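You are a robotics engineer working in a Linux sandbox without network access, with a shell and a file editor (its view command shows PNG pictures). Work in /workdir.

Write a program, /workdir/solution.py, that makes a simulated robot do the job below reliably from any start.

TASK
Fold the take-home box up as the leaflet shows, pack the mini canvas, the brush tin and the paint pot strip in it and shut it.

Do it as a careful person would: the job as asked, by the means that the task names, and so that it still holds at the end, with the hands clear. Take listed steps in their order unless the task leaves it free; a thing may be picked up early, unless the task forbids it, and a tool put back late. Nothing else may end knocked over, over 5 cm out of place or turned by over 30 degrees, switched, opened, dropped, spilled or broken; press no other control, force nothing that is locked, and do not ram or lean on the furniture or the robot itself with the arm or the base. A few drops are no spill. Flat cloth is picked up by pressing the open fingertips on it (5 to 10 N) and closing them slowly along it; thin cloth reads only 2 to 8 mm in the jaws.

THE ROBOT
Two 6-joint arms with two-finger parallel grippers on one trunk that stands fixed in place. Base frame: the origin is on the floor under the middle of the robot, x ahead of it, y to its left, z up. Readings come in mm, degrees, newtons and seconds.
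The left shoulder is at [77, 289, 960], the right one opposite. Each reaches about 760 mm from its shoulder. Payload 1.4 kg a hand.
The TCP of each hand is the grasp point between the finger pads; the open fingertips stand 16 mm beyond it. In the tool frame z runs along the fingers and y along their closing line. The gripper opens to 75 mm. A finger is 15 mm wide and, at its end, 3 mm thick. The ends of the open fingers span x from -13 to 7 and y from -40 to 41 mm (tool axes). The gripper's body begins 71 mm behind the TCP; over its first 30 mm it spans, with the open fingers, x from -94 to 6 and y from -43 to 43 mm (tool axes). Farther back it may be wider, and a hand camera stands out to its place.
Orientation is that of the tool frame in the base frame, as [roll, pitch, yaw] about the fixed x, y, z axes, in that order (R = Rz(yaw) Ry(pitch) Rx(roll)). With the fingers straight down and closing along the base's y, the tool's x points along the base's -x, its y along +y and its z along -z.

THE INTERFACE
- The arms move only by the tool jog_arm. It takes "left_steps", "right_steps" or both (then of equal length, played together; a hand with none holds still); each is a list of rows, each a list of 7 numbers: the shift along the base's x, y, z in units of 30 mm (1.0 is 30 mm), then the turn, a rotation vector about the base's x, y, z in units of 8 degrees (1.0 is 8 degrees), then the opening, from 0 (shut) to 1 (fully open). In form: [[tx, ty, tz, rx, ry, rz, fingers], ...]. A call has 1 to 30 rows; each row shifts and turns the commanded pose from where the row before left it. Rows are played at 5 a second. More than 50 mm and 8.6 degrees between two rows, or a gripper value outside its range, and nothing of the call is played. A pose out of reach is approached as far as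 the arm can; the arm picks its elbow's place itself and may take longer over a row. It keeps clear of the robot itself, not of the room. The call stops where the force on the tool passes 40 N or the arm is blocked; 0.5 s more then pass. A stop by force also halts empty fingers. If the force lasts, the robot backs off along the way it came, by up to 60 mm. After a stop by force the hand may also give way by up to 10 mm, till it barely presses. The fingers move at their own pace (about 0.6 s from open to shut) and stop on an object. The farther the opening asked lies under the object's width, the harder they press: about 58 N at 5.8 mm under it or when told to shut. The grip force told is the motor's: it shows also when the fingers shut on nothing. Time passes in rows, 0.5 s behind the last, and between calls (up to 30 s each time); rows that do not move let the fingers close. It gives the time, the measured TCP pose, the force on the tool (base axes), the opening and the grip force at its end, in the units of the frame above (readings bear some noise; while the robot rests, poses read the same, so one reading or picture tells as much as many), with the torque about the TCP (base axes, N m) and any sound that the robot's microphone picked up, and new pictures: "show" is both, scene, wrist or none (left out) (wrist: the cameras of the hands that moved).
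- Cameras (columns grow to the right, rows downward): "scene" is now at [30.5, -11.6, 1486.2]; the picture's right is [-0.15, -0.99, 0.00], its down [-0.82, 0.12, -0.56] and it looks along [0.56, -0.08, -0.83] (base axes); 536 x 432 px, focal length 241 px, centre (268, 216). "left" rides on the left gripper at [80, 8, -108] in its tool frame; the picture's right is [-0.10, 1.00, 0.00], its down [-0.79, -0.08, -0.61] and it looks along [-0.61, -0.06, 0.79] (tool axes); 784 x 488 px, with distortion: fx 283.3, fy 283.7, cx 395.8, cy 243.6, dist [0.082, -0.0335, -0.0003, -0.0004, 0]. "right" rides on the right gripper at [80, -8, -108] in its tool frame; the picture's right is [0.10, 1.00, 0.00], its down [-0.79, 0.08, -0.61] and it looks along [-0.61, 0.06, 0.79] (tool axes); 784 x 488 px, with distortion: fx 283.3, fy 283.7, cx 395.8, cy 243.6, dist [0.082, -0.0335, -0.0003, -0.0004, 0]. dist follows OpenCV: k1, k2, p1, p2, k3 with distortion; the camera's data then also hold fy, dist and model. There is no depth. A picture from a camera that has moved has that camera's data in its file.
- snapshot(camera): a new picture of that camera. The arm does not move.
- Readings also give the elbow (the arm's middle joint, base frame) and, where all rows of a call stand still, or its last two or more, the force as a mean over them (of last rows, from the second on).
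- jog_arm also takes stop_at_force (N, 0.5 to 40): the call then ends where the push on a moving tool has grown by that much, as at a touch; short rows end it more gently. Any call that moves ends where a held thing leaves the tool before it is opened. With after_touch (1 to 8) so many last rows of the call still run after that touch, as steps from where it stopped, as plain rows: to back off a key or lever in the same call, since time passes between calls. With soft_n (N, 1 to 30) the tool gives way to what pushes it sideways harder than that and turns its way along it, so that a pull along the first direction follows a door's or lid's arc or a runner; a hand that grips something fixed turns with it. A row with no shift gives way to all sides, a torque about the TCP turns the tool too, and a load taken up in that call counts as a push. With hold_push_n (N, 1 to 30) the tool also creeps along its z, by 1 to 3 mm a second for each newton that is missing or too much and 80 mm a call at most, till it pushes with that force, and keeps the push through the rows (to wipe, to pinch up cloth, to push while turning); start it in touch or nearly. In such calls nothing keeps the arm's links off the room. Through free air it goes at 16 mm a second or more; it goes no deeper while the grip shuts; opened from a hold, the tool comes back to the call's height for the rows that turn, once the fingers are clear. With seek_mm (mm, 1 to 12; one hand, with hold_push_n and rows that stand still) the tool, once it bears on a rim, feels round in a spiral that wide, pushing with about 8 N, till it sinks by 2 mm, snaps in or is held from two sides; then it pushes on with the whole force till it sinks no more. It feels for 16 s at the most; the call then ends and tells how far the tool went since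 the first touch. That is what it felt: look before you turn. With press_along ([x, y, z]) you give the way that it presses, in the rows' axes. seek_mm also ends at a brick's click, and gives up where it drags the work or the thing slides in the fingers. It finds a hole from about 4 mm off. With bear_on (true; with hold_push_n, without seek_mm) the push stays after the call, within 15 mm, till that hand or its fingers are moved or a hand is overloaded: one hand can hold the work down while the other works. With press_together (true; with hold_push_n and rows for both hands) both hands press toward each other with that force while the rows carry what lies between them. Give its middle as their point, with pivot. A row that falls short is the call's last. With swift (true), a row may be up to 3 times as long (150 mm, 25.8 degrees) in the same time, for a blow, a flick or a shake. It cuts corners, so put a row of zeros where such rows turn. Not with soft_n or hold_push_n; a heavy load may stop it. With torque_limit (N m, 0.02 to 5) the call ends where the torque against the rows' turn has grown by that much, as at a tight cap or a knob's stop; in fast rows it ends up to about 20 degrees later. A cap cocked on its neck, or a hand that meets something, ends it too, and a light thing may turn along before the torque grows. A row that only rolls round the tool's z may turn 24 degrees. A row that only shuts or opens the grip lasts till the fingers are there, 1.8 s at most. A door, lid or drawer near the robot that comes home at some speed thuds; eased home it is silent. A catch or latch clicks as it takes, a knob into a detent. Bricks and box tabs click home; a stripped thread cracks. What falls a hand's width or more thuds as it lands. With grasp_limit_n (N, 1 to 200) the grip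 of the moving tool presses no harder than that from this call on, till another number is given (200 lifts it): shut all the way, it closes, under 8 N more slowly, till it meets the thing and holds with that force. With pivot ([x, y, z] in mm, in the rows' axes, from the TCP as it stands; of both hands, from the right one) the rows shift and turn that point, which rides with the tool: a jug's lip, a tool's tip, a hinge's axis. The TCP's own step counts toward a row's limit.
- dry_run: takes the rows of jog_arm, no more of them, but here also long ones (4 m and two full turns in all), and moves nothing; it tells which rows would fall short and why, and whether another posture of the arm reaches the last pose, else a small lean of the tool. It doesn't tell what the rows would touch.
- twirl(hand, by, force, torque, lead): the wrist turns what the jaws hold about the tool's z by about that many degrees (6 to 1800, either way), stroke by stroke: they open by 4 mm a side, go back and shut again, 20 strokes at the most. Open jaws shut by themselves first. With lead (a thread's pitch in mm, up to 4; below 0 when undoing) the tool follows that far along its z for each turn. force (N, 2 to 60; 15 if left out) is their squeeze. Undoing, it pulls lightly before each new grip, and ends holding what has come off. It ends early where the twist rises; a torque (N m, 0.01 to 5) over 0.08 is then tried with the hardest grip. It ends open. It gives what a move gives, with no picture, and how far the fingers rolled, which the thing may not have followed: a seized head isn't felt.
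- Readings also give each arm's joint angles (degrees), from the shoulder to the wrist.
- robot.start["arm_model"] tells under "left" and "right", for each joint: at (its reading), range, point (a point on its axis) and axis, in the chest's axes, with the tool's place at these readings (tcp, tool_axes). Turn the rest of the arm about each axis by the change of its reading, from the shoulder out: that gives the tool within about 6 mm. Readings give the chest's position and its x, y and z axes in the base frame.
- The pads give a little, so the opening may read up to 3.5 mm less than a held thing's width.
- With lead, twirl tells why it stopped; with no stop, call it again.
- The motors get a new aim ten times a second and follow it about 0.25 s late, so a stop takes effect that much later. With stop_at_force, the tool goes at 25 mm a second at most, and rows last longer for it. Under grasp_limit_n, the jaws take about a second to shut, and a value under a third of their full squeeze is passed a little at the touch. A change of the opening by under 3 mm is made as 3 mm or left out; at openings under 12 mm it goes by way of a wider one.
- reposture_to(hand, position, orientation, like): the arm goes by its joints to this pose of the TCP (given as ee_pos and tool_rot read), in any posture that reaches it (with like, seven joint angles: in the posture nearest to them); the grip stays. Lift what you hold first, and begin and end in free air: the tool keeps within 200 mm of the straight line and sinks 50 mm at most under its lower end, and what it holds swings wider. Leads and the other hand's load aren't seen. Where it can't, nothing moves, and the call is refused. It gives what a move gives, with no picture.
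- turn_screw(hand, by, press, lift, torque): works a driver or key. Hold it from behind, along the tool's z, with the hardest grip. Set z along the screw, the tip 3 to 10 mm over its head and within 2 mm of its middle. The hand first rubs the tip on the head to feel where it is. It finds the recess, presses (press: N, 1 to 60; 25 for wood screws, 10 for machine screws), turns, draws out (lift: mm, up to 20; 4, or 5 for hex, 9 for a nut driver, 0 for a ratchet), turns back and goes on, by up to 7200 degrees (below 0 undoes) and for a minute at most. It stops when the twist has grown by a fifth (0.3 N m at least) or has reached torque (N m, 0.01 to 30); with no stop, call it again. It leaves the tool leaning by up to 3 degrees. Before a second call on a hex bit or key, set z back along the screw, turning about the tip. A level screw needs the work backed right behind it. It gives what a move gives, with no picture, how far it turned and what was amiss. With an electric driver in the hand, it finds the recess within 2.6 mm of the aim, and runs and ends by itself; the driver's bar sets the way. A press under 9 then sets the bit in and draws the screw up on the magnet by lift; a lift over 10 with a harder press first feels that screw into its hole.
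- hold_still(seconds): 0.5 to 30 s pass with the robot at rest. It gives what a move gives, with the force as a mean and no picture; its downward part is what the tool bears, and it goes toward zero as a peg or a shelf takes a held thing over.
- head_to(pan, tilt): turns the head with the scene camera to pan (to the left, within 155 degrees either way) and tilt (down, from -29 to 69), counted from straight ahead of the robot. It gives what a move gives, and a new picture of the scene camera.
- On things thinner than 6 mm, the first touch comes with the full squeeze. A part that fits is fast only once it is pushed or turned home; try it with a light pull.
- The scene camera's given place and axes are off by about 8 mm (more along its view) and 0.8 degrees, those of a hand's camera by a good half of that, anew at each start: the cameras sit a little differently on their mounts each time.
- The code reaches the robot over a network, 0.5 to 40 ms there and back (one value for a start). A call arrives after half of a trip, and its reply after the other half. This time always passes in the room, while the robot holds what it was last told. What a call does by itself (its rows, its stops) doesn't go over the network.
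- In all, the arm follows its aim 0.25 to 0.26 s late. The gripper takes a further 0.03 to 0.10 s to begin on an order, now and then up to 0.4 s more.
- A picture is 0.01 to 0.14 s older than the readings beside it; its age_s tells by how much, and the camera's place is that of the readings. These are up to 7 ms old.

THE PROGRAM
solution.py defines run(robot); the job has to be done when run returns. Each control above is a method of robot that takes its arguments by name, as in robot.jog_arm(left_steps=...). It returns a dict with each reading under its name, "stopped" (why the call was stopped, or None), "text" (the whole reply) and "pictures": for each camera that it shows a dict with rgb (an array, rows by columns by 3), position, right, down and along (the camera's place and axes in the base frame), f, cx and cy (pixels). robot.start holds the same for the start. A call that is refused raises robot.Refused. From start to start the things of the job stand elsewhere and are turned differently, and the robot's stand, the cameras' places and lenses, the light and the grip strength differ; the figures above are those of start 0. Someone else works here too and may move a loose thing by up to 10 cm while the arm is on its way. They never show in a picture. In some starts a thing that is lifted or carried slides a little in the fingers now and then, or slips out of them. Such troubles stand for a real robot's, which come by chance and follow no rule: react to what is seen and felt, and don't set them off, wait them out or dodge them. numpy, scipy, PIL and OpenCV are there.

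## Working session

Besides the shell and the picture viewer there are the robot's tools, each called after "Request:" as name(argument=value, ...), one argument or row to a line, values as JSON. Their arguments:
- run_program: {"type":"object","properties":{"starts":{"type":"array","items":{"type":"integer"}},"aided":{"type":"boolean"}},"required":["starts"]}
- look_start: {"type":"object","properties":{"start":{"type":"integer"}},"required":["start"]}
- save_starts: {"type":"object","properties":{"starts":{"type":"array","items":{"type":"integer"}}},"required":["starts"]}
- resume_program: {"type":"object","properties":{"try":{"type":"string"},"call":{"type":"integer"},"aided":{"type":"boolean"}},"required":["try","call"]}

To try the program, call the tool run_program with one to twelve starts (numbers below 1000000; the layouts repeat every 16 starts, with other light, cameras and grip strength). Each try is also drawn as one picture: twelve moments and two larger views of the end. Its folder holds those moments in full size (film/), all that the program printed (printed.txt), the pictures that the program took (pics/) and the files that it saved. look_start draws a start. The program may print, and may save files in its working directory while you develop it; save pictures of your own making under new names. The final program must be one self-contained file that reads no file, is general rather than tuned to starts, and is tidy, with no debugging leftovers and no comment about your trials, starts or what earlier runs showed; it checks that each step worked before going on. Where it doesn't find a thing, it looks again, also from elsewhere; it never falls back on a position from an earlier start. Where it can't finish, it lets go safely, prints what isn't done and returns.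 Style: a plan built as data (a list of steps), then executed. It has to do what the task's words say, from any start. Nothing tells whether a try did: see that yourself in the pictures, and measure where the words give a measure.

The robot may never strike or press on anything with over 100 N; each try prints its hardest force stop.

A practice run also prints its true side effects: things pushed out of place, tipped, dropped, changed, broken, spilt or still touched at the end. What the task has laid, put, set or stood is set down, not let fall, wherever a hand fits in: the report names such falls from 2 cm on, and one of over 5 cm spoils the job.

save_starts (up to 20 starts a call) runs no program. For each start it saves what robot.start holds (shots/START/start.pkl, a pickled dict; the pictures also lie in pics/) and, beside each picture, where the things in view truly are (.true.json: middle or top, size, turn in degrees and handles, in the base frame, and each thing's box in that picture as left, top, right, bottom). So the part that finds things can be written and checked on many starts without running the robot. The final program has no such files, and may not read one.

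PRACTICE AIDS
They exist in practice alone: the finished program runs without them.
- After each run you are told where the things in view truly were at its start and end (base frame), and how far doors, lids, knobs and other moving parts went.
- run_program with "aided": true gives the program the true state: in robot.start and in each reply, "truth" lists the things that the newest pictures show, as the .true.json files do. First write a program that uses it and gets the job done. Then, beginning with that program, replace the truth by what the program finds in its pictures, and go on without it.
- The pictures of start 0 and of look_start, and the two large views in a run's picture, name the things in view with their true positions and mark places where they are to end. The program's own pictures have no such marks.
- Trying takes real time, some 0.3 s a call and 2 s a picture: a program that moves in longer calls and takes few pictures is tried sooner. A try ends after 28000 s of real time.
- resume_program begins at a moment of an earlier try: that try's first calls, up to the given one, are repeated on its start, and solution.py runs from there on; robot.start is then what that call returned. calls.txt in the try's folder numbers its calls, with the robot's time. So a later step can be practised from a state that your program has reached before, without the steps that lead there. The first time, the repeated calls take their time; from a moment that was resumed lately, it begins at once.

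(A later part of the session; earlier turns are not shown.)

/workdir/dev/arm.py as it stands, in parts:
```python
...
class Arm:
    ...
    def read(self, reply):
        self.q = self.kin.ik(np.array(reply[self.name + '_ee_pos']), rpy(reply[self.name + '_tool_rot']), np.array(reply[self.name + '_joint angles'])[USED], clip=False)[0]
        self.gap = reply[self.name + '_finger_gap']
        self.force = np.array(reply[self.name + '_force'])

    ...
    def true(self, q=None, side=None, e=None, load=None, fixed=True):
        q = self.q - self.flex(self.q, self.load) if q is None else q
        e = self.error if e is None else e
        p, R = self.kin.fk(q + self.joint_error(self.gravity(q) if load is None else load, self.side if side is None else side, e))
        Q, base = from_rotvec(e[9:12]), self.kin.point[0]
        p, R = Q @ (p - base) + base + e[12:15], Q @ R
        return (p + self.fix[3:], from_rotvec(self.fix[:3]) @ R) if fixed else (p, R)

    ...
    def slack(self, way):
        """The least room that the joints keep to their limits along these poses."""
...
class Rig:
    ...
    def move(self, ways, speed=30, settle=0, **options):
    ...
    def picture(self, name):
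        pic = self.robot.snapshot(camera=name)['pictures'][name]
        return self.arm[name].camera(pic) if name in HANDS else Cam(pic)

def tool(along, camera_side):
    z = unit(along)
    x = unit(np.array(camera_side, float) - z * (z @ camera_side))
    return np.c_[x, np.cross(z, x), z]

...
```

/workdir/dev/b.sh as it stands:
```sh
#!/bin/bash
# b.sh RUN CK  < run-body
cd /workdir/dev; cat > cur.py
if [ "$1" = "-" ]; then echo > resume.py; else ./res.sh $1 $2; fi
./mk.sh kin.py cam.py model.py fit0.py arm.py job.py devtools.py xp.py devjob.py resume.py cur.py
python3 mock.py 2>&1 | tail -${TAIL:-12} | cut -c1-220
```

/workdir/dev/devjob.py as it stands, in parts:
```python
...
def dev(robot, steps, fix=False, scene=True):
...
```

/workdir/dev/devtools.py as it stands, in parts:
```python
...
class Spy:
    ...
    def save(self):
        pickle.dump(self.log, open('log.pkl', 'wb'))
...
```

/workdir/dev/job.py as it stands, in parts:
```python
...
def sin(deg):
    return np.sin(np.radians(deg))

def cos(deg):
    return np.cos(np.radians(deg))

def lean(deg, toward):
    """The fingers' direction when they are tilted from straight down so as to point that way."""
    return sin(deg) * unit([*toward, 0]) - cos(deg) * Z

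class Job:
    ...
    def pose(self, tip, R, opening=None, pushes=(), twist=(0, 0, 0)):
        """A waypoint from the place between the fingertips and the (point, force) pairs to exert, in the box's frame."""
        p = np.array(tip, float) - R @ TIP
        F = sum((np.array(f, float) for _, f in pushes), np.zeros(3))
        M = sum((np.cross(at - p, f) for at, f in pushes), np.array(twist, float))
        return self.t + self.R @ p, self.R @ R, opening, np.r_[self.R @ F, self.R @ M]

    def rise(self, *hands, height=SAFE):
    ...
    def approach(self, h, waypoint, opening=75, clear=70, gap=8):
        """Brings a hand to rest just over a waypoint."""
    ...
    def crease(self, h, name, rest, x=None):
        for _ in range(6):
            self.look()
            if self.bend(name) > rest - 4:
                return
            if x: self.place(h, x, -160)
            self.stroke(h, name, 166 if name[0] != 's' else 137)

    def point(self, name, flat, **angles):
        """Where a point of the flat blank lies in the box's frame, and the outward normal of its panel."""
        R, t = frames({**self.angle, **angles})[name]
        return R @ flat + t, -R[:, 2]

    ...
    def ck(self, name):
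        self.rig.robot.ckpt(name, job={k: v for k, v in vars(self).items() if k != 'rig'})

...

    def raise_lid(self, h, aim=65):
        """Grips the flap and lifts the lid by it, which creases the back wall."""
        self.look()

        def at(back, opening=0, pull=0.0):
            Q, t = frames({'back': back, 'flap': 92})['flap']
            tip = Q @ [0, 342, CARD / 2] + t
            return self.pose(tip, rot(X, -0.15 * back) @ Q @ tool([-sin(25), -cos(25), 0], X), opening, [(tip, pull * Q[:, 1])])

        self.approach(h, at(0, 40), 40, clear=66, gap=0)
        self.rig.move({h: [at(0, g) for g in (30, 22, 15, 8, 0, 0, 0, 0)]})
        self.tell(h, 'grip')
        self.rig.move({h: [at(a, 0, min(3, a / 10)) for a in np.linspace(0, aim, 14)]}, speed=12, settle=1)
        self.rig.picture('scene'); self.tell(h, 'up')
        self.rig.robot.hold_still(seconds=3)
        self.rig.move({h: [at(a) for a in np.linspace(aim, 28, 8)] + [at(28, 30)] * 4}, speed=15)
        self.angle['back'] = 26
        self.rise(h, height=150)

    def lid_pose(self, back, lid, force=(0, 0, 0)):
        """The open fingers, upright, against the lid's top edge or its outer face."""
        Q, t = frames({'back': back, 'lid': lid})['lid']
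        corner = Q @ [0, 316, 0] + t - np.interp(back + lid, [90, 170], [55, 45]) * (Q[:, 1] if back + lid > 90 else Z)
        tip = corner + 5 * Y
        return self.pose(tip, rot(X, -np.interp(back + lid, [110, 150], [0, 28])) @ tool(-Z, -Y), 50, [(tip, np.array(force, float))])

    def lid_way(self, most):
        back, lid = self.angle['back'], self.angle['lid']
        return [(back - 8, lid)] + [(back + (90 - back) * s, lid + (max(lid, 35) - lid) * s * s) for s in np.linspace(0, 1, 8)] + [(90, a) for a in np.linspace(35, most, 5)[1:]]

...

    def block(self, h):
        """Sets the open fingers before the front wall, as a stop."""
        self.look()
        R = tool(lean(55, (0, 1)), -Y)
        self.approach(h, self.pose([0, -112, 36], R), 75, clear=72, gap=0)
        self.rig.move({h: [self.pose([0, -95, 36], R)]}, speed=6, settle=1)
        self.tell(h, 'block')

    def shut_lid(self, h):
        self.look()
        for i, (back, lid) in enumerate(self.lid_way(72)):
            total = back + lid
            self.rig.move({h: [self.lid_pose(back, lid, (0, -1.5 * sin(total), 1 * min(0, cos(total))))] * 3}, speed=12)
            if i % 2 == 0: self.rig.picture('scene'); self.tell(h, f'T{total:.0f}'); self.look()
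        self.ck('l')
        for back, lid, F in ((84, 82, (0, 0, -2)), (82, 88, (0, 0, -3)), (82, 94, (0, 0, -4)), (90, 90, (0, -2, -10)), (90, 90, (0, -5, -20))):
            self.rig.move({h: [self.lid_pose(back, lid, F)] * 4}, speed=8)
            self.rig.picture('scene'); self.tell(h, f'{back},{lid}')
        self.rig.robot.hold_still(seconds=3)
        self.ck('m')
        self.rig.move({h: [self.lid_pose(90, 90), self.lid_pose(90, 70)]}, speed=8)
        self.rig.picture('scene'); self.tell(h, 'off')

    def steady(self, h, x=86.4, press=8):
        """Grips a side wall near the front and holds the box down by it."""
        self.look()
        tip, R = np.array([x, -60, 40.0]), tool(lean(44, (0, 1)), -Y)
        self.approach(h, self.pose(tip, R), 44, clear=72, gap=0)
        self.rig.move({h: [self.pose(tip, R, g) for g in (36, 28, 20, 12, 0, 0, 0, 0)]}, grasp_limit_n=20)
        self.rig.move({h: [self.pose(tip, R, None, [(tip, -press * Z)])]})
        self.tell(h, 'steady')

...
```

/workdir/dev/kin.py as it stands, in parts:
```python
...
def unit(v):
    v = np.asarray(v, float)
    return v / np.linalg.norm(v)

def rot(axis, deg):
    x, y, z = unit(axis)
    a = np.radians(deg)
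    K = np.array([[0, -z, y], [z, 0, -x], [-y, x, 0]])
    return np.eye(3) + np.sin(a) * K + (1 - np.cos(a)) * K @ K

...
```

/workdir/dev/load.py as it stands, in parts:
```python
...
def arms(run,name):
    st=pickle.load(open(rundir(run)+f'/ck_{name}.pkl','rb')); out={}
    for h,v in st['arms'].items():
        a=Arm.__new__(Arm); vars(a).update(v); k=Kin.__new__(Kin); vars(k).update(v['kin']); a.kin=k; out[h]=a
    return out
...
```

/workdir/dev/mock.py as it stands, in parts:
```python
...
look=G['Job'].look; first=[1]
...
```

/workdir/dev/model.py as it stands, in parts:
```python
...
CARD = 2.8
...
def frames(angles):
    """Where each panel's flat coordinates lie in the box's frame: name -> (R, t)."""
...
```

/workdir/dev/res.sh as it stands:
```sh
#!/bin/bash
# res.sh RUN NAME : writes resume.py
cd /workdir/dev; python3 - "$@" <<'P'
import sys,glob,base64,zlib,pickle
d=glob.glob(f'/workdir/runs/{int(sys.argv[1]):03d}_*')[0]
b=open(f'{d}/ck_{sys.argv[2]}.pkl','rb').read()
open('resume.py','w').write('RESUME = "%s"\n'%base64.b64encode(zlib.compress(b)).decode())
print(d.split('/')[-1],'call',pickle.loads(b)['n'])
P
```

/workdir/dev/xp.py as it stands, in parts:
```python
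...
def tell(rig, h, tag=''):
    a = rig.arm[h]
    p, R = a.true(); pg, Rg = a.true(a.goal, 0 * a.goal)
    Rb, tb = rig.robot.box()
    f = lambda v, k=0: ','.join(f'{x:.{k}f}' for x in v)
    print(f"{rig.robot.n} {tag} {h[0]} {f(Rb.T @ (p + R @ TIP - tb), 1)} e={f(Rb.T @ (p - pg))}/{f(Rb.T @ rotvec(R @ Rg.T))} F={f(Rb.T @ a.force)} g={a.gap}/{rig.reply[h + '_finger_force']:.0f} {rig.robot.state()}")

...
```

Request:
resume_program(
  try="068_start3",
  call=566,
  aided=true,
)

```text
start 3: the program ran to its end; ended at 1225 s after 52 calls; force stops 1, the hardest at 43 N; side effects: kit box front is still touched; kit box lid is still touched; picture: runs/071_start3/film.png
truly, at the start (base frame, mm): take-home box middle [417.0, -124.0, 731.0], turned 177.0 degrees; mini canvas middle [399.0, 162.0, 738.0], turned -160.0 degrees; take-home box inside top [417.0, -126.0, 733.0], turned 177.0 degrees; brush tin middle [417.0, 246.0, 738.0], turned 3.0 degrees; paint pot strip middle [281.0, 88.0, 739.0], turned -134.0 degrees; take-home box inner wall middle [427.0, 54.0, 731.0], turned to -0.0 degrees (shut 90.0, open 0.0); take-home box right side middle [304.0, -118.0, 731.0], turned to 0.0 degrees (shut 90.0, open 0.0); take-home box wall top middle [425.0, 24.0, 731.0], turned to -0.0 degrees (shut 90.0, open 0.0); take-home box right front ear middle [311.0, 0.0, 731.0], turned to -0.0 degrees (shut 90.0, open 0.0); take-home box front wall middle [423.0, -6.0, 731.0], turned to -0.0 degrees (shut 90.0, open 0.0); take-home box right back ear middle [298.0, -235.0, 731.0], turned to 0.0 degrees (shut 90.0, open 0.0); take-home box back wall middle [411.0, -242.0, 731.0], turned to -0.0 degrees (shut 90.0, open 0.0); take-home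 box left front ear middle [536.0, -12.0, 731.0], turned to -0.0 degrees (shut 90.0, open 0.0); take-home box left side middle [530.0, -130.0, 731.0], turned to 0.0 degrees (shut 90.0, open 0.0); box leaflet middle [657.0, 44.0, 863.0], turned -90.0 degrees; take-home box right lid wing middle [302.0, -353.0, 731.0], turned to 0.0 degrees (shut 90.0, open 0.0)
truly, at the end (base frame, mm): take-home box middle [392.0, -158.0, 731.0], turned -174.0 degrees; mini canvas middle [415.0, 93.0, 738.0], turned -152.0 degrees; brush tin middle [417.0, 246.0, 738.0], turned 3.0 degrees; paint pot strip middle [281.0, 88.0, 739.0], turned -134.0 degrees; take-home box front wall middle [382.0, -67.0, 758.0], turned to 89.5 degrees (shut 90.0, open 0.0); take-home box wall top middle [382.0, -70.0, 784.0], turned to 91.7 degrees (shut 90.0, open 0.0); take-home box lid middle [393.0, -170.0, 819.0], turned to 66.8 degrees (shut 90.0, open 0.0); take-home box lid flap middle [383.0, -80.0, 835.0], turned to 80.7 degrees (shut 90.0, open 0.0); take-home box right lid wing middle [311.0, -168.0, 801.0], turned to 92.8 degrees (shut 90.0, open 0.0); take-home box left lid wing middle [472.0, -150.0, 801.0], turned to 93.3 degrees (shut 90.0, open 0.0); take-home box right side middle [306.0, -167.0, 758.0], turned to 90.7 degrees (shut 90.0, open 0.0); take-home box left side middle [477.0, -149.0, 758.0], turned to 90.7 degrees (shut 90.0, open 0.0); take-home box back wall middle [401.0, -249.0, 758.0], turned to 89.8 degrees (shut 90.0, open 0.0); take-home box right back ear middle [344.0, -249.0, 758.0], turned to 96.4 degrees (shut 90.0, open 0.0); take-home box left back ear middle [457.0, -236.0, 758.0], turned to 97.1 degrees (shut 90.0, open 0.0); box leaflet middle [657.0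, 44.0, 863.0], turned -90.0 degrees
truly, parts that move: take-home box inner wall turns from 90 (shut) to 0 (open) degrees: -0 at the start, -0 to 87.5 on the way, 87.5 at the end; take-home box right side turns from 90 (shut) to 0 (open) degrees: 0 at the start, 0 to 90.8 on the way, 90.7 at the end; take-home box wall top turns from 90 (shut) to 0 (open) degrees: -0 at the start, -0 to 91.8 on the way, 91.7 at the end; take-home box right front ear turns from 90 (shut) to 0 (open) degrees: -0 at the start, -0 to -0 on the way, -0 at the end; take-home box front wall turns from 90 (shut) to 0 (open) degrees: -0 at the start, -0 to 89.5 on the way, 89.5 at the end; take-home box right back ear turns from 90 (shut) to 0 (open) degrees: 0 at the start, 0 to 109.4 on the way, 96.4 at the end; take-home box back wall turns from 90 (shut) to 0 (open) degrees: -0 at the start, -0 to 91.2 on the way, 89.8 at the end; take-home box left front ear turns from 90 (shut) to 0 (open) degrees: -0 at the start, -0 to 89.6 on the way, 89.6 at the end
574 bent r -1.8,23.5,142.9 e=-2,16,6/2,0,-1 F=0,15,17 g=50.1/0 sideN=91 sideF=91 fearN=90 fearF=90 bearN=96 bearF=94 front=90 top=92 inner=87 back=91 lid=37 flap=87 wingN=93 wingF=93 box=384,-161,731,-175,0
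577 back r -3.3,215.5,120.9 e=-3,-2,-12/-0,-0,-1 F=3,-2,0 g=50.1/0 back=44 lid=18
584 block l -1.3,-99.2,34.5 e=0,-2,-1/-0,-0,0 F=2,-3,1 g=74.6/0 box=384,-163,731,-174,0
CKPT b 584
586 T53 r 0.5,236.7,102.5 e=-1,-6,-12/-1,-1,0 F=1,-2,-1 g=50.0/0 back=38
589 T68 r 5.8,183.6,144.8 e=5,-10,-1/-2,-1,-0 F=-3,2,0 g=50.0/0 back=52
592 T84 r 5.8,126.7,162.7 e=4,-11,-2/-2,-1,-1 F=-3,1,-1 g=50.1/0 back=65 lid=21
595 T103 r -0.9,74.1,167.1 e=-1,-8,-1/-2,1,-1 F=-3,2,1 g=50.0/0 back=81 lid=25
598 T125 r 2.8,25.4,142.1 e=2,-3,-12/-1,-2,-1 F=1,2,1 g=50.0/0 back=91 lid=37 box=385,-164,733,-174,1
601 T144 r 3.7,-4.1,115.8 e=4,-3,-13/-0,-2,-0 F=-0,0,2 g=50.0/0 lid=57 box=384,-163,731,-174,0
604 T162 r 3.8,-22.2,87.0 e=4,0,-8/-1,-2,-1 F=1,5,5 g=49.9/0 lid=74
CKPT l 604
606 84,82 r 4.4,-23.7,86.1 e=4,-3,-0/-3,-1,-0 F=2,3,9 g=49.8/0 
608 82,88 r 3.9,-21.6,85.0 e=2,-2,7/-3,-1,-1 F=3,7,16 g=49.8/0 box=386,-161,731,-174,0
610 82,94 r 4.3,-22.4,85.0 e=0,-3,20/-6,-1,-1 F=4,11,22 g=49.8/0 bearN=101 box=388,-158,731,-174,0
612 90,90 r 6.1,-22.8,82.2 e=-1,-0,25/-7,-1,-2 F=4,15,30 g=49.8/0 bearN=108 flap=86 box=390,-153,731,-174,0
   ! 613 stopped in row 4 (right hand): the force on the tool passed its limit at 43 N (the reading []
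615 90,90 r 4.7,-22.9,85.5 e=-4,-0,8/-1,1,-0 F=-0,2,4 g=50.0/0 bearN=107 flap=81
CKPT m 616
618 off r 6.0,-17.6,102.3 e=-2,-1,4/-0,1,-0 F=1,-1,-1 g=50.0/0 bearN=105 lid=67 box=392,-158,731,-174,0
CKPT s 618
sideN=91 sideF=91 fearN=90 fearF=90 bearN=105 bearF=95 front=90 top=92 inner=88 back=90 lid=67 flap=81 wingN=93 wingF=93 box=392,-158,731,-174,0
```

```bash
cd /workdir; python3 - <<'E'
from PIL import Image
im=Image.open('runs/071_start3/film.png'); print(im.size)
im.crop((0,600,1280,1000)).resize((1600,500)).save('pics/a.png')
E
ls runs/071_start3/pics | tail -5; cat dev/load.py
```

```text
(1280, 1000)
690_scene.png
693_scene.json
693_scene.png
696_scene.json
696_scene.png
import os,glob,pickle,sys
D=os.path.dirname(os.path.abspath('/workdir/dev/x'))
for f in ('kin','cam','model','fit0','arm'): exec(open(f'{D}/{f}.py').read())
np.set_printoptions(suppress=True,precision=2,linewidth=200)
def rundir(n): return glob.glob(f'/workdir/runs/{n:03d}_*')[0]
def log(n): return pickle.load(open(rundir(n)+'/log.pkl','rb'))
def tile(ims,cols,out='/workdir/pics/a.png'):
    h=max(i.shape[0] for i in ims);w=max(i.shape[1] for i in ims)
    W=np.zeros((h*((len(ims)+cols-1)//cols),w*cols,3),np.uint8)
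    for i,im in enumerate(ims): W[(i//cols)*h:(i//cols)*h+im.shape[0],(i%cols)*w:(i%cols)*w+im.shape[1]]=im
    cv2.imwrite(out,W[...,::-1])
def arms(run,name):
    st=pickle.load(open(rundir(run)+f'/ck_{name}.pkl','rb')); out={}
    for h,v in st['arms'].items():
        a=Arm.__new__(Arm); vars(a).update(v); k=Kin.__new__(Kin); vars(k).update(v['kin']); a.kin=k; out[h]=a
    return out
NAMES={'right side': 'sideN', 'left side': 'sideF', 'right front ear': 'fearN', 'left front ear': 'fearF', 'right back ear': 'bearN', 'left back ear': 'bearF', 'front wall': 'front', 'wall top': 'top', 'inner wall': 'inner', 'back wall': 'back', 'lid': 'lid', 'lid flap': 'flap', 'right lid wing': 'wingN', 'left lid wing': 'wingF'}
def replay(run,A):
    T={}
    for d in log(run):
        for t in d.get('truth') or []: T[t['name'].replace('take-home box ','')]=t
        for h,a in A.items():
            vars(a).update({k:v for k,v in d['arms'][h].items()})
            if h+'_ee_pos' in d: a.read(d)
        b=T.get('take-home box')
        yield d,(rot(Z,b['yaw']),np.array([*b['centre'][:2],TABLE])) if b else None,{v:T[k]['now'] for k,v in NAMES.items() if k in T}
```

View /workdir/pics/a.png

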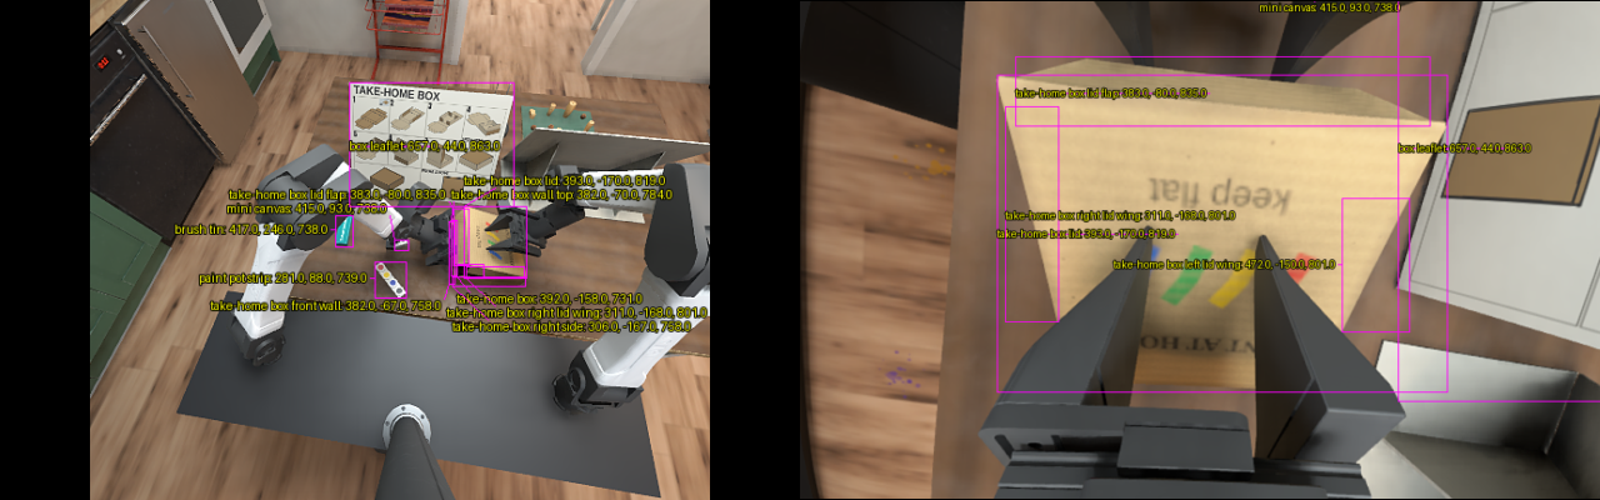

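```bash
cd /workdir/dev; python3 - <<'E'
s=open('job.py').read()
a=s.index("    def block(");b=s.index("    def steady(")
s=s[:a]+'''    def block(self, h):
        """Lays the open fingers over the front wall: they hold the box, and their edges guide the flap in."""
        self.look()
        R, tip = tool(lean(58, (0, 1)), -Y), np.array([0, -77, 52.0])
        self.approach(h, self.pose(tip + 6 * Z, R), 75, clear=80, gap=4)
        self.rig.move({h: [self.pose(tip, R), self.pose(tip, R, None, [(np.array([0, -88, 56]), -8 * Z)])]}, speed=6)
        self.tell(h, 'block')

    def shut_lid(self, h):
        self.look()
        for i, (back, lid) in enumerate(self.lid_way(72)):
            total = back + lid
            self.rig.move({h: [self.lid_pose(back, lid, (0, -1.5 * sin(total), 1 * min(0, cos(total))))] * 3}, speed=12)
            if i % 2 == 0: self.rig.picture('scene'); self.tell(h, f'T{total:.0f}'); self.look()
        self.ck('l')
        for back, lid, F in ((90, 78, (0, 0, -3)), (90, 82, (0, 0, -5))):
            self.rig.move({h: [self.lid_pose(back, lid, F)] * 4}, speed=8)
            self.rig.picture('scene'); self.tell(h, f'{back},{lid}')
        R = tool(lean(58, (0, 1)), -Y)
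        self.rig.move({'left': [self.pose([0, -77, 54], R), self.pose([0, -130, 85], R)]}, speed=8)
        for back, lid, F in ((90, 90, (0, 0, -5)), (90, 90, (0, -2, -10)), (90, 90, (0, -5, -20))):
            self.rig.move({h: [self.lid_pose(back, lid, F)] * 4}, speed=8)
            self.rig.picture('scene'); self.tell(h, f'{back},{lid}')
        self.rig.robot.hold_still(seconds=3)
        self.ck('m')
        self.rig.move({h: [self.lid_pose(90, 90), self.lid_pose(90, 45)]}, speed=8)
        self.rig.picture('scene'); self.tell(h, 'off')
        self.rig.robot.hold_still(seconds=10)
        self.rig.picture('scene'); self.tell(h, 'off')

'''+s[b:]
open('job.py','w').write(s)
E
TAIL=30 ./b.sh 071 b <<'E'
STEPS=[('rise','left'),('block','left'),('ck','b'),('shut_lid','right'),('ck','s')]
def run(robot): dev(robot, STEPS)
E
```

```text
071_start3 call 584
  near: ('shut_lid', 'right') [('r fing lid', 5), ('r fing flap', 5), ('r cam flap', 6), ('l body other-cam', 10)]

mock ok: sim 59s cpu 0.5s
```

Request:
resume_program(
  try="071_start3",
  call=584,
  aided=true,
)

```text
start 3: the program ran to its end; ended at 1245 s after 42 calls; force stops 0; side effects: kit box lid is still touched; picture: runs/072_start3/film.png
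truly, at the start (base frame, mm): take-home box middle [417.0, -124.0, 731.0], turned 177.0 degrees; mini canvas middle [399.0, 162.0, 738.0], turned -160.0 degrees; take-home box inside top [417.0, -126.0, 733.0], turned 177.0 degrees; brush tin middle [417.0, 246.0, 738.0], turned 3.0 degrees; paint pot strip middle [281.0, 88.0, 739.0], turned -134.0 degrees; take-home box inner wall middle [427.0, 54.0, 731.0], turned to -0.0 degrees (shut 90.0, open 0.0); take-home box right side middle [304.0, -118.0, 731.0], turned to 0.0 degrees (shut 90.0, open 0.0); take-home box wall top middle [425.0, 24.0, 731.0], turned to -0.0 degrees (shut 90.0, open 0.0); take-home box right front ear middle [311.0, 0.0, 731.0], turned to -0.0 degrees (shut 90.0, open 0.0); take-home box front wall middle [423.0, -6.0, 731.0], turned to -0.0 degrees (shut 90.0, open 0.0); take-home box right back ear middle [298.0, -235.0, 731.0], turned to 0.0 degrees (shut 90.0, open 0.0); take-home box back wall middle [411.0, -242.0, 731.0], turned to -0.0 degrees (shut 90.0, open 0.0); take-home box left front ear middle [536.0, -12.0, 731.0], turned to -0.0 degrees (shut 90.0, open 0.0); take-home box left side middle [530.0, -130.0, 731.0], turned to 0.0 degrees (shut 90.0, open 0.0); box leaflet middle [657.0, 44.0, 863.0], turned -90.0 degrees; take-home box right lid wing middle [302.0, -353.0, 731.0], turned to 0.0 degrees (shut 90.0, open 0.0)
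truly, at the end (base frame, mm): take-home box middle [385.0, -148.0, 731.0], turned -173.0 degrees; mini canvas middle [415.0, 93.0, 738.0], turned -152.0 degrees; take-home box inside top [385.0, -150.0, 733.0], turned -173.0 degrees; brush tin middle [417.0, 246.0, 738.0], turned 3.0 degrees; paint pot strip middle [281.0, 88.0, 739.0], turned -134.0 degrees; take-home box lid middle [391.0, -194.0, 847.0], turned to 56.3 degrees (shut 90.0, open 0.0); take-home box lid flap middle [382.0, -122.0, 894.0], turned to 98.0 degrees (shut 90.0, open 0.0); take-home box wall top middle [375.0, -60.0, 784.0], turned to 94.8 degrees (shut 90.0, open 0.0); take-home box front wall middle [374.0, -57.0, 758.0], turned to 89.5 degrees (shut 90.0, open 0.0); take-home box inner wall middle [375.0, -64.0, 758.0], turned to 84.4 degrees (shut 90.0, open 0.0); take-home box right lid wing middle [308.0, -186.0, 835.0], turned to 92.1 degrees (shut 90.0, open 0.0); take-home box left lid wing middle [469.0, -167.0, 835.0], turned to 92.6 degrees (shut 90.0, open 0.0); take-home box back wall middle [397.0, -246.0, 757.0], turned to 76.2 degrees (shut 90.0, open 0.0); take-home box right back ear middle [339.0, -242.0, 758.0], turned to 91.0 degrees (shut 90.0, open 0.0); take-home box left back ear middle [452.0, -229.0, 758.0], turned to 91.0 degrees (shut 90.0, open 0.0); take-home box right side middle [300.0, -159.0, 758.0], turned to 90.6 degrees (shut 90.0, open 0.0)
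truly, parts that move: take-home box inner wall turns from 90 (shut) to 0 (open) degrees: -0 at the start, -0 to 87.5 on the way, 84.4 at the end; take-home box right side turns from 90 (shut) to 0 (open) degrees: 0 at the start, 0 to 90.8 on the way, 90.6 at the end; take-home box wall top turns from 90 (shut) to 0 (open) degrees: -0 at the start, -0 to 94.8 on the way, 94.8 at the end; take-home box right front ear turns from 90 (shut) to 0 (open) degrees: -0 at the start, -0 to -0 on the way, -0 at the end; take-home box front wall turns from 90 (shut) to 0 (open) degrees: -0 at the start, -0 to 90.4 on the way, 89.5 at the end; take-home box right back ear turns from 90 (shut) to 0 (open) degrees: 0 at the start, 0 to 101.8 on the way, 91 at the end; take-home box back wall turns from 90 (shut) to 0 (open) degrees: -0 at the start, -0 to 90.9 on the way, 76.2 at the end; take-home box left front ear turns from 90 (shut) to 0 (open) degrees: -0 at the start, -0 to 90 on the way, 89.6 at the end
590 block l -0.6,-75.8,53.8 e=-0,1,2/0,0,-0 F=-1,-0,11 g=74.4/0 sideN=91 sideF=91 fearN=90 fearF=90 bearN=96 bearF=95 front=90 top=92 inner=88 back=44 lid=17 flap=87 wingN=93 wingF=93 box=384,-163,731,-174,0
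CKPT b 590
592 T53 r 0.7,237.1,102.1 e=-0,-6,-12/-1,-1,0 F=3,-2,-0 g=50.0/0 
595 T68 r 5.8,184.7,144.8 e=5,-10,-1/-2,-1,-0 F=-2,2,-0 g=50.1/0 back=52
598 T84 r 5.7,127.8,163.4 e=5,-10,-1/-2,-1,-0 F=-3,1,-1 g=50.1/0 back=65 lid=21
601 T103 r -1.7,74.6,166.8 e=-2,-8,-2/-2,0,-1 F=-3,1,0 g=50.0/0 back=80 lid=25
604 T125 r 1.7,26.2,141.3 e=1,-2,-13/-0,-2,-1 F=0,2,2 g=50.0/0 back=91 lid=37
607 T144 r 3.1,-5.1,116.2 e=3,-3,-12/-0,-1,-0 F=-0,1,2 g=50.0/0 lid=57
610 T162 r 2.2,-22.0,85.7 e=2,-1,-9/-1,-1,-1 F=-1,2,2 g=50.0/0 top=94 inner=86 lid=75 flap=119 box=384,-161,731,-174,0
CKPT l 610
612 90,78 r 2.1,-24.9,81.3 e=2,2,-1/-2,-1,-1 F=3,5,11 g=49.8/0 lid=77 flap=122
614 90,82 r 1.8,-24.8,80.0 e=2,4,6/-2,-1,-1 F=4,9,19 g=49.6/0 top=95 inner=84
617 90,90 r 3.8,-22.5,54.6 e=6,-4,-1/-2,-2,-1 F=2,4,12 g=49.8/0 bearN=90 lid=92 flap=102 box=381,-149,731,-173,0
619 90,90 r 4.5,-22.8,54.6 e=5,-5,-1/-2,-2,-1 F=2,5,16 g=49.8/0 bearN=91
621 90,90 r 6.2,-23.6,52.6 e=7,-5,-3/-3,-2,-1 F=3,7,26 g=49.6/0 bearN=97
CKPT m 622
624 off r -0.2,20.1,144.6 e=-3,-4,3/-0,1,-0 F=-1,-0,-1 g=50.0/0 bearN=91 bearF=91 back=77 lid=56 flap=98 box=385,-148,731,-173,0
626 off r -0.2,20.1,144.6 e=-3,-4,3/-0,1,-0 F=-1,-0,-1 g=50.0/0 
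CKPT s 626
sideN=91 sideF=91 fearN=90 fearF=90 bearN=91 bearF=91 front=90 top=95 inner=84 back=76 lid=56 flap=98 wingN=92 wingF=93 box=385,-148,731,-173,0
```

```bash
cd /workdir/dev; python3 - <<'E'
s=open('job.py').read()
a=s.index("    def raise_lid(");b=s.index("    def steady(")
s=s[:a]+'''    def raise_lid(self, h, aim=88):
        """Grips the flap and lifts the lid by it, which creases the back wall."""
        self.look()
        flap = self.angle['flap']

        def at(back, opening=0, pull=0.0):
            Q, t = frames({'back': back, 'flap': flap})['flap']
            tip = Q @ [0, 342, CARD / 2] + t
            return self.pose(tip, rot(X, -0.08 * back) @ Q @ tool([-sin(25), -cos(25), 0], X), opening, [(tip, pull * Q[:, 1])])

        self.approach(h, at(0, 40), 40, clear=66, gap=0)
        self.rig.move({h: [at(0, g) for g in (30, 22, 15, 8, 0, 0, 0, 0)]})
        self.tell(h, 'grip')
        self.rig.move({h: [at(a, 0, min(2, a / 10)) for a in np.linspace(0, aim, 14)]}, speed=12, settle=1)
        self.rig.picture('scene'); self.tell(h, 'up')
        self.rig.robot.hold_still(seconds=3)
        self.rig.move({h: [at(a) for a in np.linspace(aim, 44, 8)] + [at(44, 30)] * 4}, speed=15)
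        self.angle['back'] = 44
        self.rise(h, height=self.point('flap', [0, 361, 0])[0][2] + 20)

    def lid_pose(self, back, lid, push=0.0, brace=0.0, away=0.0):
        """One fingertip against the lid's outer face; the other comes to lie behind the back wall as the lid shuts."""
        total = back + lid
        Q, t = frames({'back': back, 'lid': lid})['lid']
        front = Q @ [0, 144.4 + np.interp(total, [55, 130, 158, 180], [150, 68, 66, 72]), -2.5 - away] + t
        tilt = np.interp(total, [55, 125, 147, 158, 180], [60, 50, 40, 32.6, 12])
        rear = front + 75 * np.array([0, cos(tilt), -sin(tilt)])
        return self.pose((front + rear) / 2, tool(lean(tilt, (0, -1)), X), 75, [(front, push * Q[:, 2]), (rear, -brace * Y)])

    def swing_lid(self, h, most):
        """Pushes the back wall upright and the lid over."""
        self.look()
        back, lid = self.angle['back'], self.angle['lid']
        way = [(back + (90 - back) * s, lid + (max(lid, 25) - lid) * s) for s in np.linspace(0, 1, 7)] + [(90, a) for a in np.linspace(max(lid, 25), most, 5)[1:]]
        self.approach(h, self.lid_pose(back, lid, away=55), 75, clear=self.point('flap', [0, 361, 0])[0][2] + 20, gap=0)
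        self.rig.move({h: [self.lid_pose(b, l, np.interp(b + l, [back + lid, 115], [0, 2.5])) for b, l in way]}, speed=10, settle=1)
        self.rig.picture('scene'); self.tell(h, 'bent')

    def bend_lid(self, h):
        self.swing_lid(h, 42)
        self.rig.robot.hold_still(seconds=3)
        self.rig.move({h: [self.lid_pose(b, l) for b, l in ((90, 25), (75, 22), (60, 20), (45, 18))] + [self.lid_pose(45, 18, away=50)]}, speed=15)
        self.rig.picture('scene'); self.tell(h, 'back')

    def block(self, h):
        """Lays the open fingers over the front wall and holds the box down by it."""
        self.look()
        R, tip = tool(lean(58, (0, 1)), -Y), np.array([0, -80, 54.0])
        self.approach(h, self.pose(tip + 6 * Z, R), 75, clear=80, gap=4)
        self.rig.move({h: [self.pose(tip, R), self.pose(tip, R, None, [(np.array([0, -88, 56]), -12 * Z)])]}, speed=6)
        self.tell(h, 'block')

    def paddle(self, y, slope=45, push=0.0):
        """The edges of the open fingers as an upright face over the front wall."""
        return self.pose([0, y, 66], tool(lean(slope, (0, 1)), -Y), 75, [(np.array([0, y, 75]), push * Y)])

    def shut_lid(self, h, helper):
        self.swing_lid(h, 52)
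        self.ck('l')
        self.look()
        self.rig.move({helper: [self.paddle(-84, 58), self.paddle(-125, 45), self.paddle(-122, 36)]}, speed=12, settle=1)
        self.rig.move({h: [self.lid_pose(90, 60, 3), self.lid_pose(90, 68, 3)]}, speed=8, settle=1)
        self.rig.picture('scene'); self.tell(h, 'low'); self.look()
        for y, slope, F in ((-112, 36, 0), (-104, 38, 2.5), (-95, 41, 4), (-85, 44, 4.5), (-75, 45, 5)):
            self.rig.move({helper: [self.paddle(y, slope, F)] * 3, h: [self.lid_pose(90, 68, 3.5, F)] * 3}, speed=6)
            self.rig.picture('scene'); self.tell(helper, f'y{y}')
        for lid, y, F in ((74, -76, 6), (80, -79, 8), (84, -82, 9)):
            self.rig.move({helper: [self.paddle(y, 45, 4)] * 3, h: [self.lid_pose(90, lid, F, 4)] * 3}, speed=6)
            self.rig.picture('scene'); self.tell(h, f'lid{lid}')
        self.rig.move({helper: [self.paddle(-90), self.paddle(-130)], h: [self.lid_pose(90, 86, 8)]}, speed=8)
        for F in (10, 16):
            self.rig.move({h: [self.lid_pose(90, 91, F)] * 4}, speed=8)
            self.rig.picture('scene'); self.tell(h, f'F{F}')
        self.rig.robot.hold_still(seconds=3)
        self.ck('m')
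        self.rig.move({h: [self.lid_pose(90, 90), self.lid_pose(90, 90, away=70)]}, speed=8)
        self.rig.picture('scene'); self.tell(h, 'off')
        self.rig.robot.hold_still(seconds=10)
        self.rig.picture('scene'); self.tell(h, 'off')

'''+s[b:]
open('job.py','w').write(s)
E
TAIL=30 ./b.sh 068 a <<'E'
def flatten(job):
    R=tool(-Z,X); h='right'
    job.approach(h, job.pose([0,300,30],R),0,clear=70,gap=0)
    way=[job.pose([0,316+36*cos(a)-3,2+36*sin(a)+3*cos(a)],R,0,[(np.array([0,316+36*cos(a),36*sin(a)]),np.array([0,sin(a),-cos(a)])*min(7,(90-a)/8))]) for a in np.linspace(88,0,10)]
    job.rig.move({h:way},speed=6,settle=1); job.rig.picture('scene'); job.tell(h,'flat')
    job.rig.robot.hold_still(seconds=3)
    job.rig.move({h:[job.pose([0,335,35],R),job.pose([0,315,75],R)]},speed=8); job.rig.picture('scene'); job.tell(h,'flat')
    job.angle['flap']=50
STEPS=[(flatten,),('ck','a'),('raise_lid','right'),('ck','r'),('bend_lid','right'),('let_go','left'),('block','left'),('ck','b'),('shut_lid','right','left'),('ck','s')]
def run(robot): dev(robot, STEPS)
E
```

```text
068_start3 call 555
Traceback (most recent call last):
  File "/workdir/dev/mock.py", line 60, in <module>
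    t=time.time(); G['run'](Fake()); print(f'mock ok: sim {T[0]:.0f}s cpu {time.time()-t:.1f}s')
                   ~~~~~~~~^^^^^^^^
  File "solution.py", line 1203, in run
    def run(robot): dev(robot, STEPS)
                    ~~~^^^^^^^^^^^^^^
  File "solution.py", line 1185, in dev
    getattr(job, step[0])(*step[1:])
    ~~~~~~~~~~~~~~~~~~~~~^^^^^^^^^^^
  File "solution.py", line 973, in bend_lid
    self.swing_lid(h, 42)
    ~~~~~~~~~~~~~~^^^^^^^
  File "solution.py", line 968, in swing_lid
    self.approach(h, self.lid_pose(back, lid, away=55), 75, clear=self.point('flap', [0, 361, 0])[0][2] + 20, gap=0)
    ~~~~~~~~~~~~~^^^^^^^^^^^^^^^^^^^^^^^^^^^^^^^^^^^^^^^^^^^^^^^^^^^^^^^^^^^^^^^^^^^^^^^^^^^^^^^^^^^^^^^^^^^^^^^^^^^
  File "solution.py", line 625, in approach
    self.rig.swing({h: (np.r_[p[:2], max(p[2] + gap, TABLE + clear + 16)], R, opening)})
    ~~~~~~~~~~~~~~^^^^^^^^^^^^^^^^^^^^^^^^^^^^^^^^^^^^^^^^^^^^^^^^^^^^^^^^^^^^^^^^^^^^^^
  File "solution.py", line 517, in swing
    raise Trouble(f'the {h} hand cannot reach {np.round(p)} {q}')
x.Trouble: the right hand cannot reach [ 412. -471.  994.] None
```

```bash
cd /workdir/dev; cat > t12.py <<'E'
from load import *
A=arms(68,'a'); a=A['right']
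def lean(deg,t): return np.sin(np.radians(deg))*unit([*t,0])-np.cos(np.radians(deg))*Z
for L,slant in ((60,0),(60,25),(45,0),(45,25),(30,0)):
  print('lean',L,'slant',slant)
  for z in (800,880,960,1010):
    row=[]
    for y in range(-520,-100,40):
        R=tool(lean(L,(0,1)),-X); R=R@rot(Y,0)
        R=rot(R[:,1],-slant*np.sign(R[:,1]@[0,-1,-1]) )@R if slant else R
        row.append(a.slack([(np.array([390,y,z]),R)]))
    print(z,np.round(row).astype(int), np.round(R[:,2],2))
E
python3 t12.py
```

```text
lean 60 slant 0
800 [-90 -90 -22  -9   1  10  20  30  28  27  28] [ 0.    0.87 -0.5 ]
880 [-90 -90 -33 -20 -10  -1   8  18  28  28  28] [ 0.    0.87 -0.5 ]
960 [-90 -90 -90 -35 -24 -15  -6   3  14  26  28] [ 0.    0.87 -0.5 ]
1010 [-90 -90 -90 -51 -36 -26 -17  -7   4  16  27] [ 0.    0.87 -0.5 ]
lean 60 slant 25
800 [-90 -90 -90 -90 -90 -27 -19 -13  -7  -1   5] [-0.42  0.78 -0.45]
880 [-90 -90 -90 -90 -50 -35 -28 -22 -17 -11  -5] [-0.42  0.78 -0.45]
960 [-90 -90 -90 -90 -90 -51 -42 -36 -30 -25 -19] [-0.42  0.78 -0.45]
1010 [-90 -90 -90 -90 -90 -90 -58 -48 -42 -36 -31] [-0.42  0.78 -0.45]
lean 45 slant 0
800 [-90 -10   1  10  18  26  30  30  30  30  30] [ 0.    0.71 -0.71]
880 [-90 -24 -12  -3   5  12  19  26  30  30  30] [ 0.    0.71 -0.71]
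960 [-90 -90 -30 -19 -11  -4   3  10  17  24  31] [ 0.    0.71 -0.71]
1010 [-90 -90 -90 -33 -23 -15  -8  -1   6  13  20] [ 0.    0.71 -0.71]
lean 45 slant 25
800 [-90 -90 -90 -30 -18 -11  -5   0   4   8  12] [-0.42  0.64 -0.64]
880 [-90 -90 -90 -90 -29 -22 -16 -12  -7  -3   1] [-0.42  0.64 -0.64]
960 [-90 -90 -90 -90 -90 -39 -32 -27 -22 -18 -15] [-0.42  0.64 -0.64]
1010 [-90 -90 -90 -90 -90 -90 -49 -41 -36 -31 -28] [-0.42  0.64 -0.64]
lean 30 slant 0
800 [ 1 10 18 24 30 30 30 30 30 30 30] [ 0.    0.5  -0.87]
880 [-15  -4   4  10  15  20  25  29  30  30  30] [ 0.    0.5  -0.87]
960 [-90 -25 -14  -7  -1   4   8  13  17  20  24] [ 0.    0.5  -0.87]
1010 [-90 -90 -31 -20 -14  -8  -3   1   5   9  12] [ 0.    0.5  -0.87]
```

```bash
cd /workdir/dev; python3 - <<'E'
s=open('job.py').read()
a=s.index("    def lid_pose(");b=s.index("    def block(")
s=s[:a]+'''    def lid_pose(self, back, lid, push=0.0, brace=0.0, away=0.0):
        """One finger against the lid's outer face; the other comes to lie behind the back wall as the lid shuts."""
        total = back + lid
        Q, t = frames({'back': back, 'lid': lid})['lid']
        if total < 90:
            front = Q @ [0, 316, -2.5 - away] + t - 45 * Z
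        else:
            front = Q @ [0, 144.4 + np.interp(total, [90, 115, 140, 158, 180], [126, 120, 70, 66, 72]), -2.5 - away] + t
        tilt = np.interp(total, [90, 140, 158, 180], [22, 38, 32.6, 12])
        rear = front + 75 * np.array([0, cos(tilt), -sin(tilt)])
        R = rot(X, -tilt) @ rot(Y, np.interp(total, [60, 130], [25, 0])) @ tool(-Z, X)
        return self.pose((front + rear) / 2, R, 75, [(front, push * Q[:, 2]), (rear, -brace * Y)])

    def swing_lid(self, h, most):
        """Pushes the back wall upright and the lid over."""
        self.look()
        back, lid = self.angle['back'], self.angle['lid']
        way = [(back + (90 - back) * s, lid + (max(lid, 15) - lid) * s) for s in np.linspace(0, 1, 7)] + [(90, a) for a in np.linspace(max(lid, 15), most, 7)[1:]]
        self.approach(h, self.lid_pose(back - 5, lid), 75, clear=self.point('flap', [0, 361, 0])[0][2] + 10, gap=0)
        for i, (b, l) in enumerate(way):
            self.rig.move({h: [self.lid_pose(b, l, np.interp(b + l, [back + lid, 115], [0, 2.5]))] * 2}, speed=10)
            if i % 2 == 0: self.rig.picture('scene'); self.tell(h, f'T{b + l:.0f}')

'''+s[b:]
open('job.py','w').write(s)
E
cat > flatten.txt <<'E'
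def flatten(job):
    R=tool(-Z,X); h='right'
    job.approach(h, job.pose([0,300,30],R),0,clear=70,gap=0)
    way=[job.pose([0,316+36*cos(a)-3,2+36*sin(a)+3*cos(a)],R,0,[(np.array([0,316+36*cos(a),36*sin(a)]),np.array([0,sin(a),-cos(a)])*min(7,(90-a)/8))]) for a in np.linspace(88,0,10)]
    job.rig.move({h:way},speed=6,settle=1); job.rig.picture('scene'); job.tell(h,'flat')
    job.rig.robot.hold_still(seconds=3)
    job.rig.move({h:[job.pose([0,335,35],R),job.pose([0,315,75],R)]},speed=8); job.rig.picture('scene'); job.tell(h,'flat')
    job.angle['flap']=50
def pull(job,dy):
    a=job.rig.arm['left']; p,R=a.true(a.goal,0*a.goal)
    job.rig.move({'left':[(p,R),(p+[0,dy,0],R)]},speed=10,settle=1); job.rig.picture('scene'); job.t=job.t+[0,dy,0]
E
(cat flatten.txt; cat <<'E'
STEPS=[(flatten,),('rise','right'),(pull,70),('ck','a'),('raise_lid','right'),('ck','r'),('let_go','left'),('block','left'),('ck','b'),('shut_lid','right','left'),('ck','s')]
def run(robot): dev(robot, STEPS)
E
) | TAIL=30 ./b.sh 068 a
```

```text
068_start3 call 555
  near: ('shut_lid', 'right', 'left') [('r body wingF', 0), ('r fing flap', 0), ('r body flap', 7), ('r fing lid', 10)]

mock ok: sim 121s cpu 1.0s
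```

Request:
resume_program(
  try="068_start3",
  call=555,
  aided=true,
)

```text
start 3: the program crashed; ended at 1152 s after 14 calls; force stops 0; side effects: kit box right side is still touched; picture: runs/073_start3/film.png
truly, at the start (base frame, mm): take-home box middle [417.0, -124.0, 731.0], turned 177.0 degrees; mini canvas middle [399.0, 162.0, 738.0], turned -160.0 degrees; take-home box inside top [417.0, -126.0, 733.0], turned 177.0 degrees; brush tin middle [417.0, 246.0, 738.0], turned 3.0 degrees; paint pot strip middle [281.0, 88.0, 739.0], turned -134.0 degrees; take-home box inner wall middle [427.0, 54.0, 731.0], turned to -0.0 degrees (shut 90.0, open 0.0); take-home box right side middle [304.0, -118.0, 731.0], turned to 0.0 degrees (shut 90.0, open 0.0); take-home box wall top middle [425.0, 24.0, 731.0], turned to -0.0 degrees (shut 90.0, open 0.0); take-home box right front ear middle [311.0, 0.0, 731.0], turned to -0.0 degrees (shut 90.0, open 0.0); take-home box front wall middle [423.0, -6.0, 731.0], turned to -0.0 degrees (shut 90.0, open 0.0); take-home box right back ear middle [298.0, -235.0, 731.0], turned to 0.0 degrees (shut 90.0, open 0.0); take-home box back wall middle [411.0, -242.0, 731.0], turned to -0.0 degrees (shut 90.0, open 0.0); take-home box left front ear middle [536.0, -12.0, 731.0], turned to -0.0 degrees (shut 90.0, open 0.0); take-home box left side middle [530.0, -130.0, 731.0], turned to 0.0 degrees (shut 90.0, open 0.0); box leaflet middle [657.0, 44.0, 863.0], turned -90.0 degrees; take-home box right lid wing middle [302.0, -353.0, 731.0], turned to 0.0 degrees (shut 90.0, open 0.0)
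truly, at the end (base frame, mm): take-home box middle [382.0, -92.0, 732.0], turned -175.0 degrees; mini canvas middle [415.0, 93.0, 738.0], turned -152.0 degrees; take-home box inside top [382.0, -94.0, 734.0], turned -175.0 degrees; brush tin middle [417.0, 246.0, 738.0], turned 3.0 degrees; paint pot strip middle [281.0, 88.0, 739.0], turned -134.0 degrees; take-home box right side middle [296.0, -100.0, 759.0], turned to 90.4 degrees (shut 90.0, open 0.0); take-home box wall top middle [374.0, -4.0, 785.0], turned to 91.8 degrees (shut 90.0, open 0.0); take-home box inner wall middle [374.0, -8.0, 759.0], turned to 87.4 degrees (shut 90.0, open 0.0); take-home box front wall middle [373.0, -1.0, 759.0], turned to 89.5 degrees (shut 90.0, open 0.0); take-home box lid flap middle [413.0, -428.0, 741.0], turned to 24.8 degrees (shut 90.0, open 0.0); take-home box left front ear middle [430.0, 1.0, 758.0], turned to 89.6 degrees (shut 90.0, open 0.0); take-home box right back ear middle [333.0, -182.0, 758.0], turned to 95.8 degrees (shut 90.0, open 0.0); take-home box left side middle [467.0, -84.0, 758.0], turned to 91.2 degrees (shut 90.0, open 0.0); take-home box right lid wing middle [323.0, -333.0, 753.0], turned to 92.8 degrees (shut 90.0, open 0.0); take-home box lid middle [403.0, -322.0, 732.0], turned to 0.1 degrees (shut 90.0, open 0.0); take-home box left lid wing middle [484.0, -318.0, 752.0], turned to 93.4 degrees (shut 90.0, open 0.0)
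truly, parts that move: take-home box inner wall turns from 90 (shut) to 0 (open) degrees: -0 at the start, -0 to 87.4 on the way, 87.4 at the end; take-home box right side turns from 90 (shut) to 0 (open) degrees: 0 at the start, 0 to 90.4 on the way, 90.4 at the end; take-home box wall top turns from 90 (shut) to 0 (open) degrees: -0 at the start, -0 to 91.9 on the way, 91.8 at the end; take-home box right front ear turns from 90 (shut) to 0 (open) degrees: -0 at the start, -0 to -0 on the way, -0 at the end; take-home box front wall turns from 90 (shut) to 0 (open) degrees: -0 at the start, -0 to 89.5 on the way, 89.5 at the end; take-home box right back ear turns from 90 (shut) to 0 (open) degrees: 0 at the start, 0 to 95.9 on the way, 95.8 at the end; take-home box back wall turns from 90 (shut) to 0 (open) degrees: -0 at the start, -0.1 to 0.2 on the way, 0.1 at the end; take-home box left front ear turns from 90 (shut) to 0 (open) degrees: -0 at the start, -0 to 89.6 on the way, 89.6 at the end
562 flat r 2.5,352.9,3.4 e=3,4,-2/1,-1,-0 F=2,-2,12 g=0.0/37 sideN=90 sideF=91 fearN=90 fearF=90 bearN=96 bearF=86 front=90 top=92 inner=87 wingN=93 wingF=93 box=383,-162,731,-175,0
565 flat r -6.0,316.7,79.1 e=-5,2,4/1,2,-0 F=-3,2,-1 g=0.0/36 flap=25
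CKPT a 569
Traceback (most recent call last):
  File "solution.py", line 1205, in run
    def run(robot): dev(robot, STEPS)
                    ~~~^^^^^^^^^^^^^^
  File "solution.py", line 1184, in dev
    getattr(job, step[0])(*step[1:])
    ~~~~~~~~~~~~~~~~~~~~~^^^^^^^^^^^
  File "solution.py", line 944, in raise_lid
    self.approach(h, at(0, 40), 40, clear=66, gap=0)
    ~~~~~~~~~~~~~^^^^^^^^^^^^^^^^^^^^^^^^^^^^^^^^^^^
  File "solution.py", line 625, in approach
    self.rig.swing({h: (np.r_[p[:2], max(p[2] + gap, TABLE + clear + 16)], R, opening)})
    ~~~~~~~~~~~~~~^^^^^^^^^^^^^^^^^^^^^^^^^^^^^^^^^^^^^^^^^^^^^^^^^^^^^^^^^^^^^^^^^^^^^^
  File "solution.py", line 517, in swing
    raise Trouble(f'the {h} hand cannot reach {np.round(p)} {q}')
<run_path>.Trouble: the right hand cannot reach [ 409. -444.  823.] [-42.8  70.4  56.3  94.9  29.9 -51.5]
```

```bash
cd /workdir/dev; sed -i "s/self.stroke(h, name, 166 if name\[0\] != 's' else 137)/self.stroke(h, name, min(22 + (rest - 5) \/ 0.61, 166 if name[0] != 's' else 137))/" job.py
TAIL=30 ./b.sh 073 a <<'E'
STEPS=[('crease','right','flap',55),('ck','a'),('raise_lid','right'),('ck','r'),('let_go','left'),('block','left'),('ck','b'),('shut_lid','right','left'),('ck','s')]
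def run(robot): dev(robot, STEPS)
E
```

```text
073_start3 call 569
stroke flap from 25 to 104 tilt 35 lean 0 side 1 score 103
  near: ('shut_lid', 'right', 'left') [('r body wingF', 0), ('r fing flap', 0), ('r fing lid', 10), ('r body flap', 11)]

mock ok: sim 118s cpu 1.3s
```

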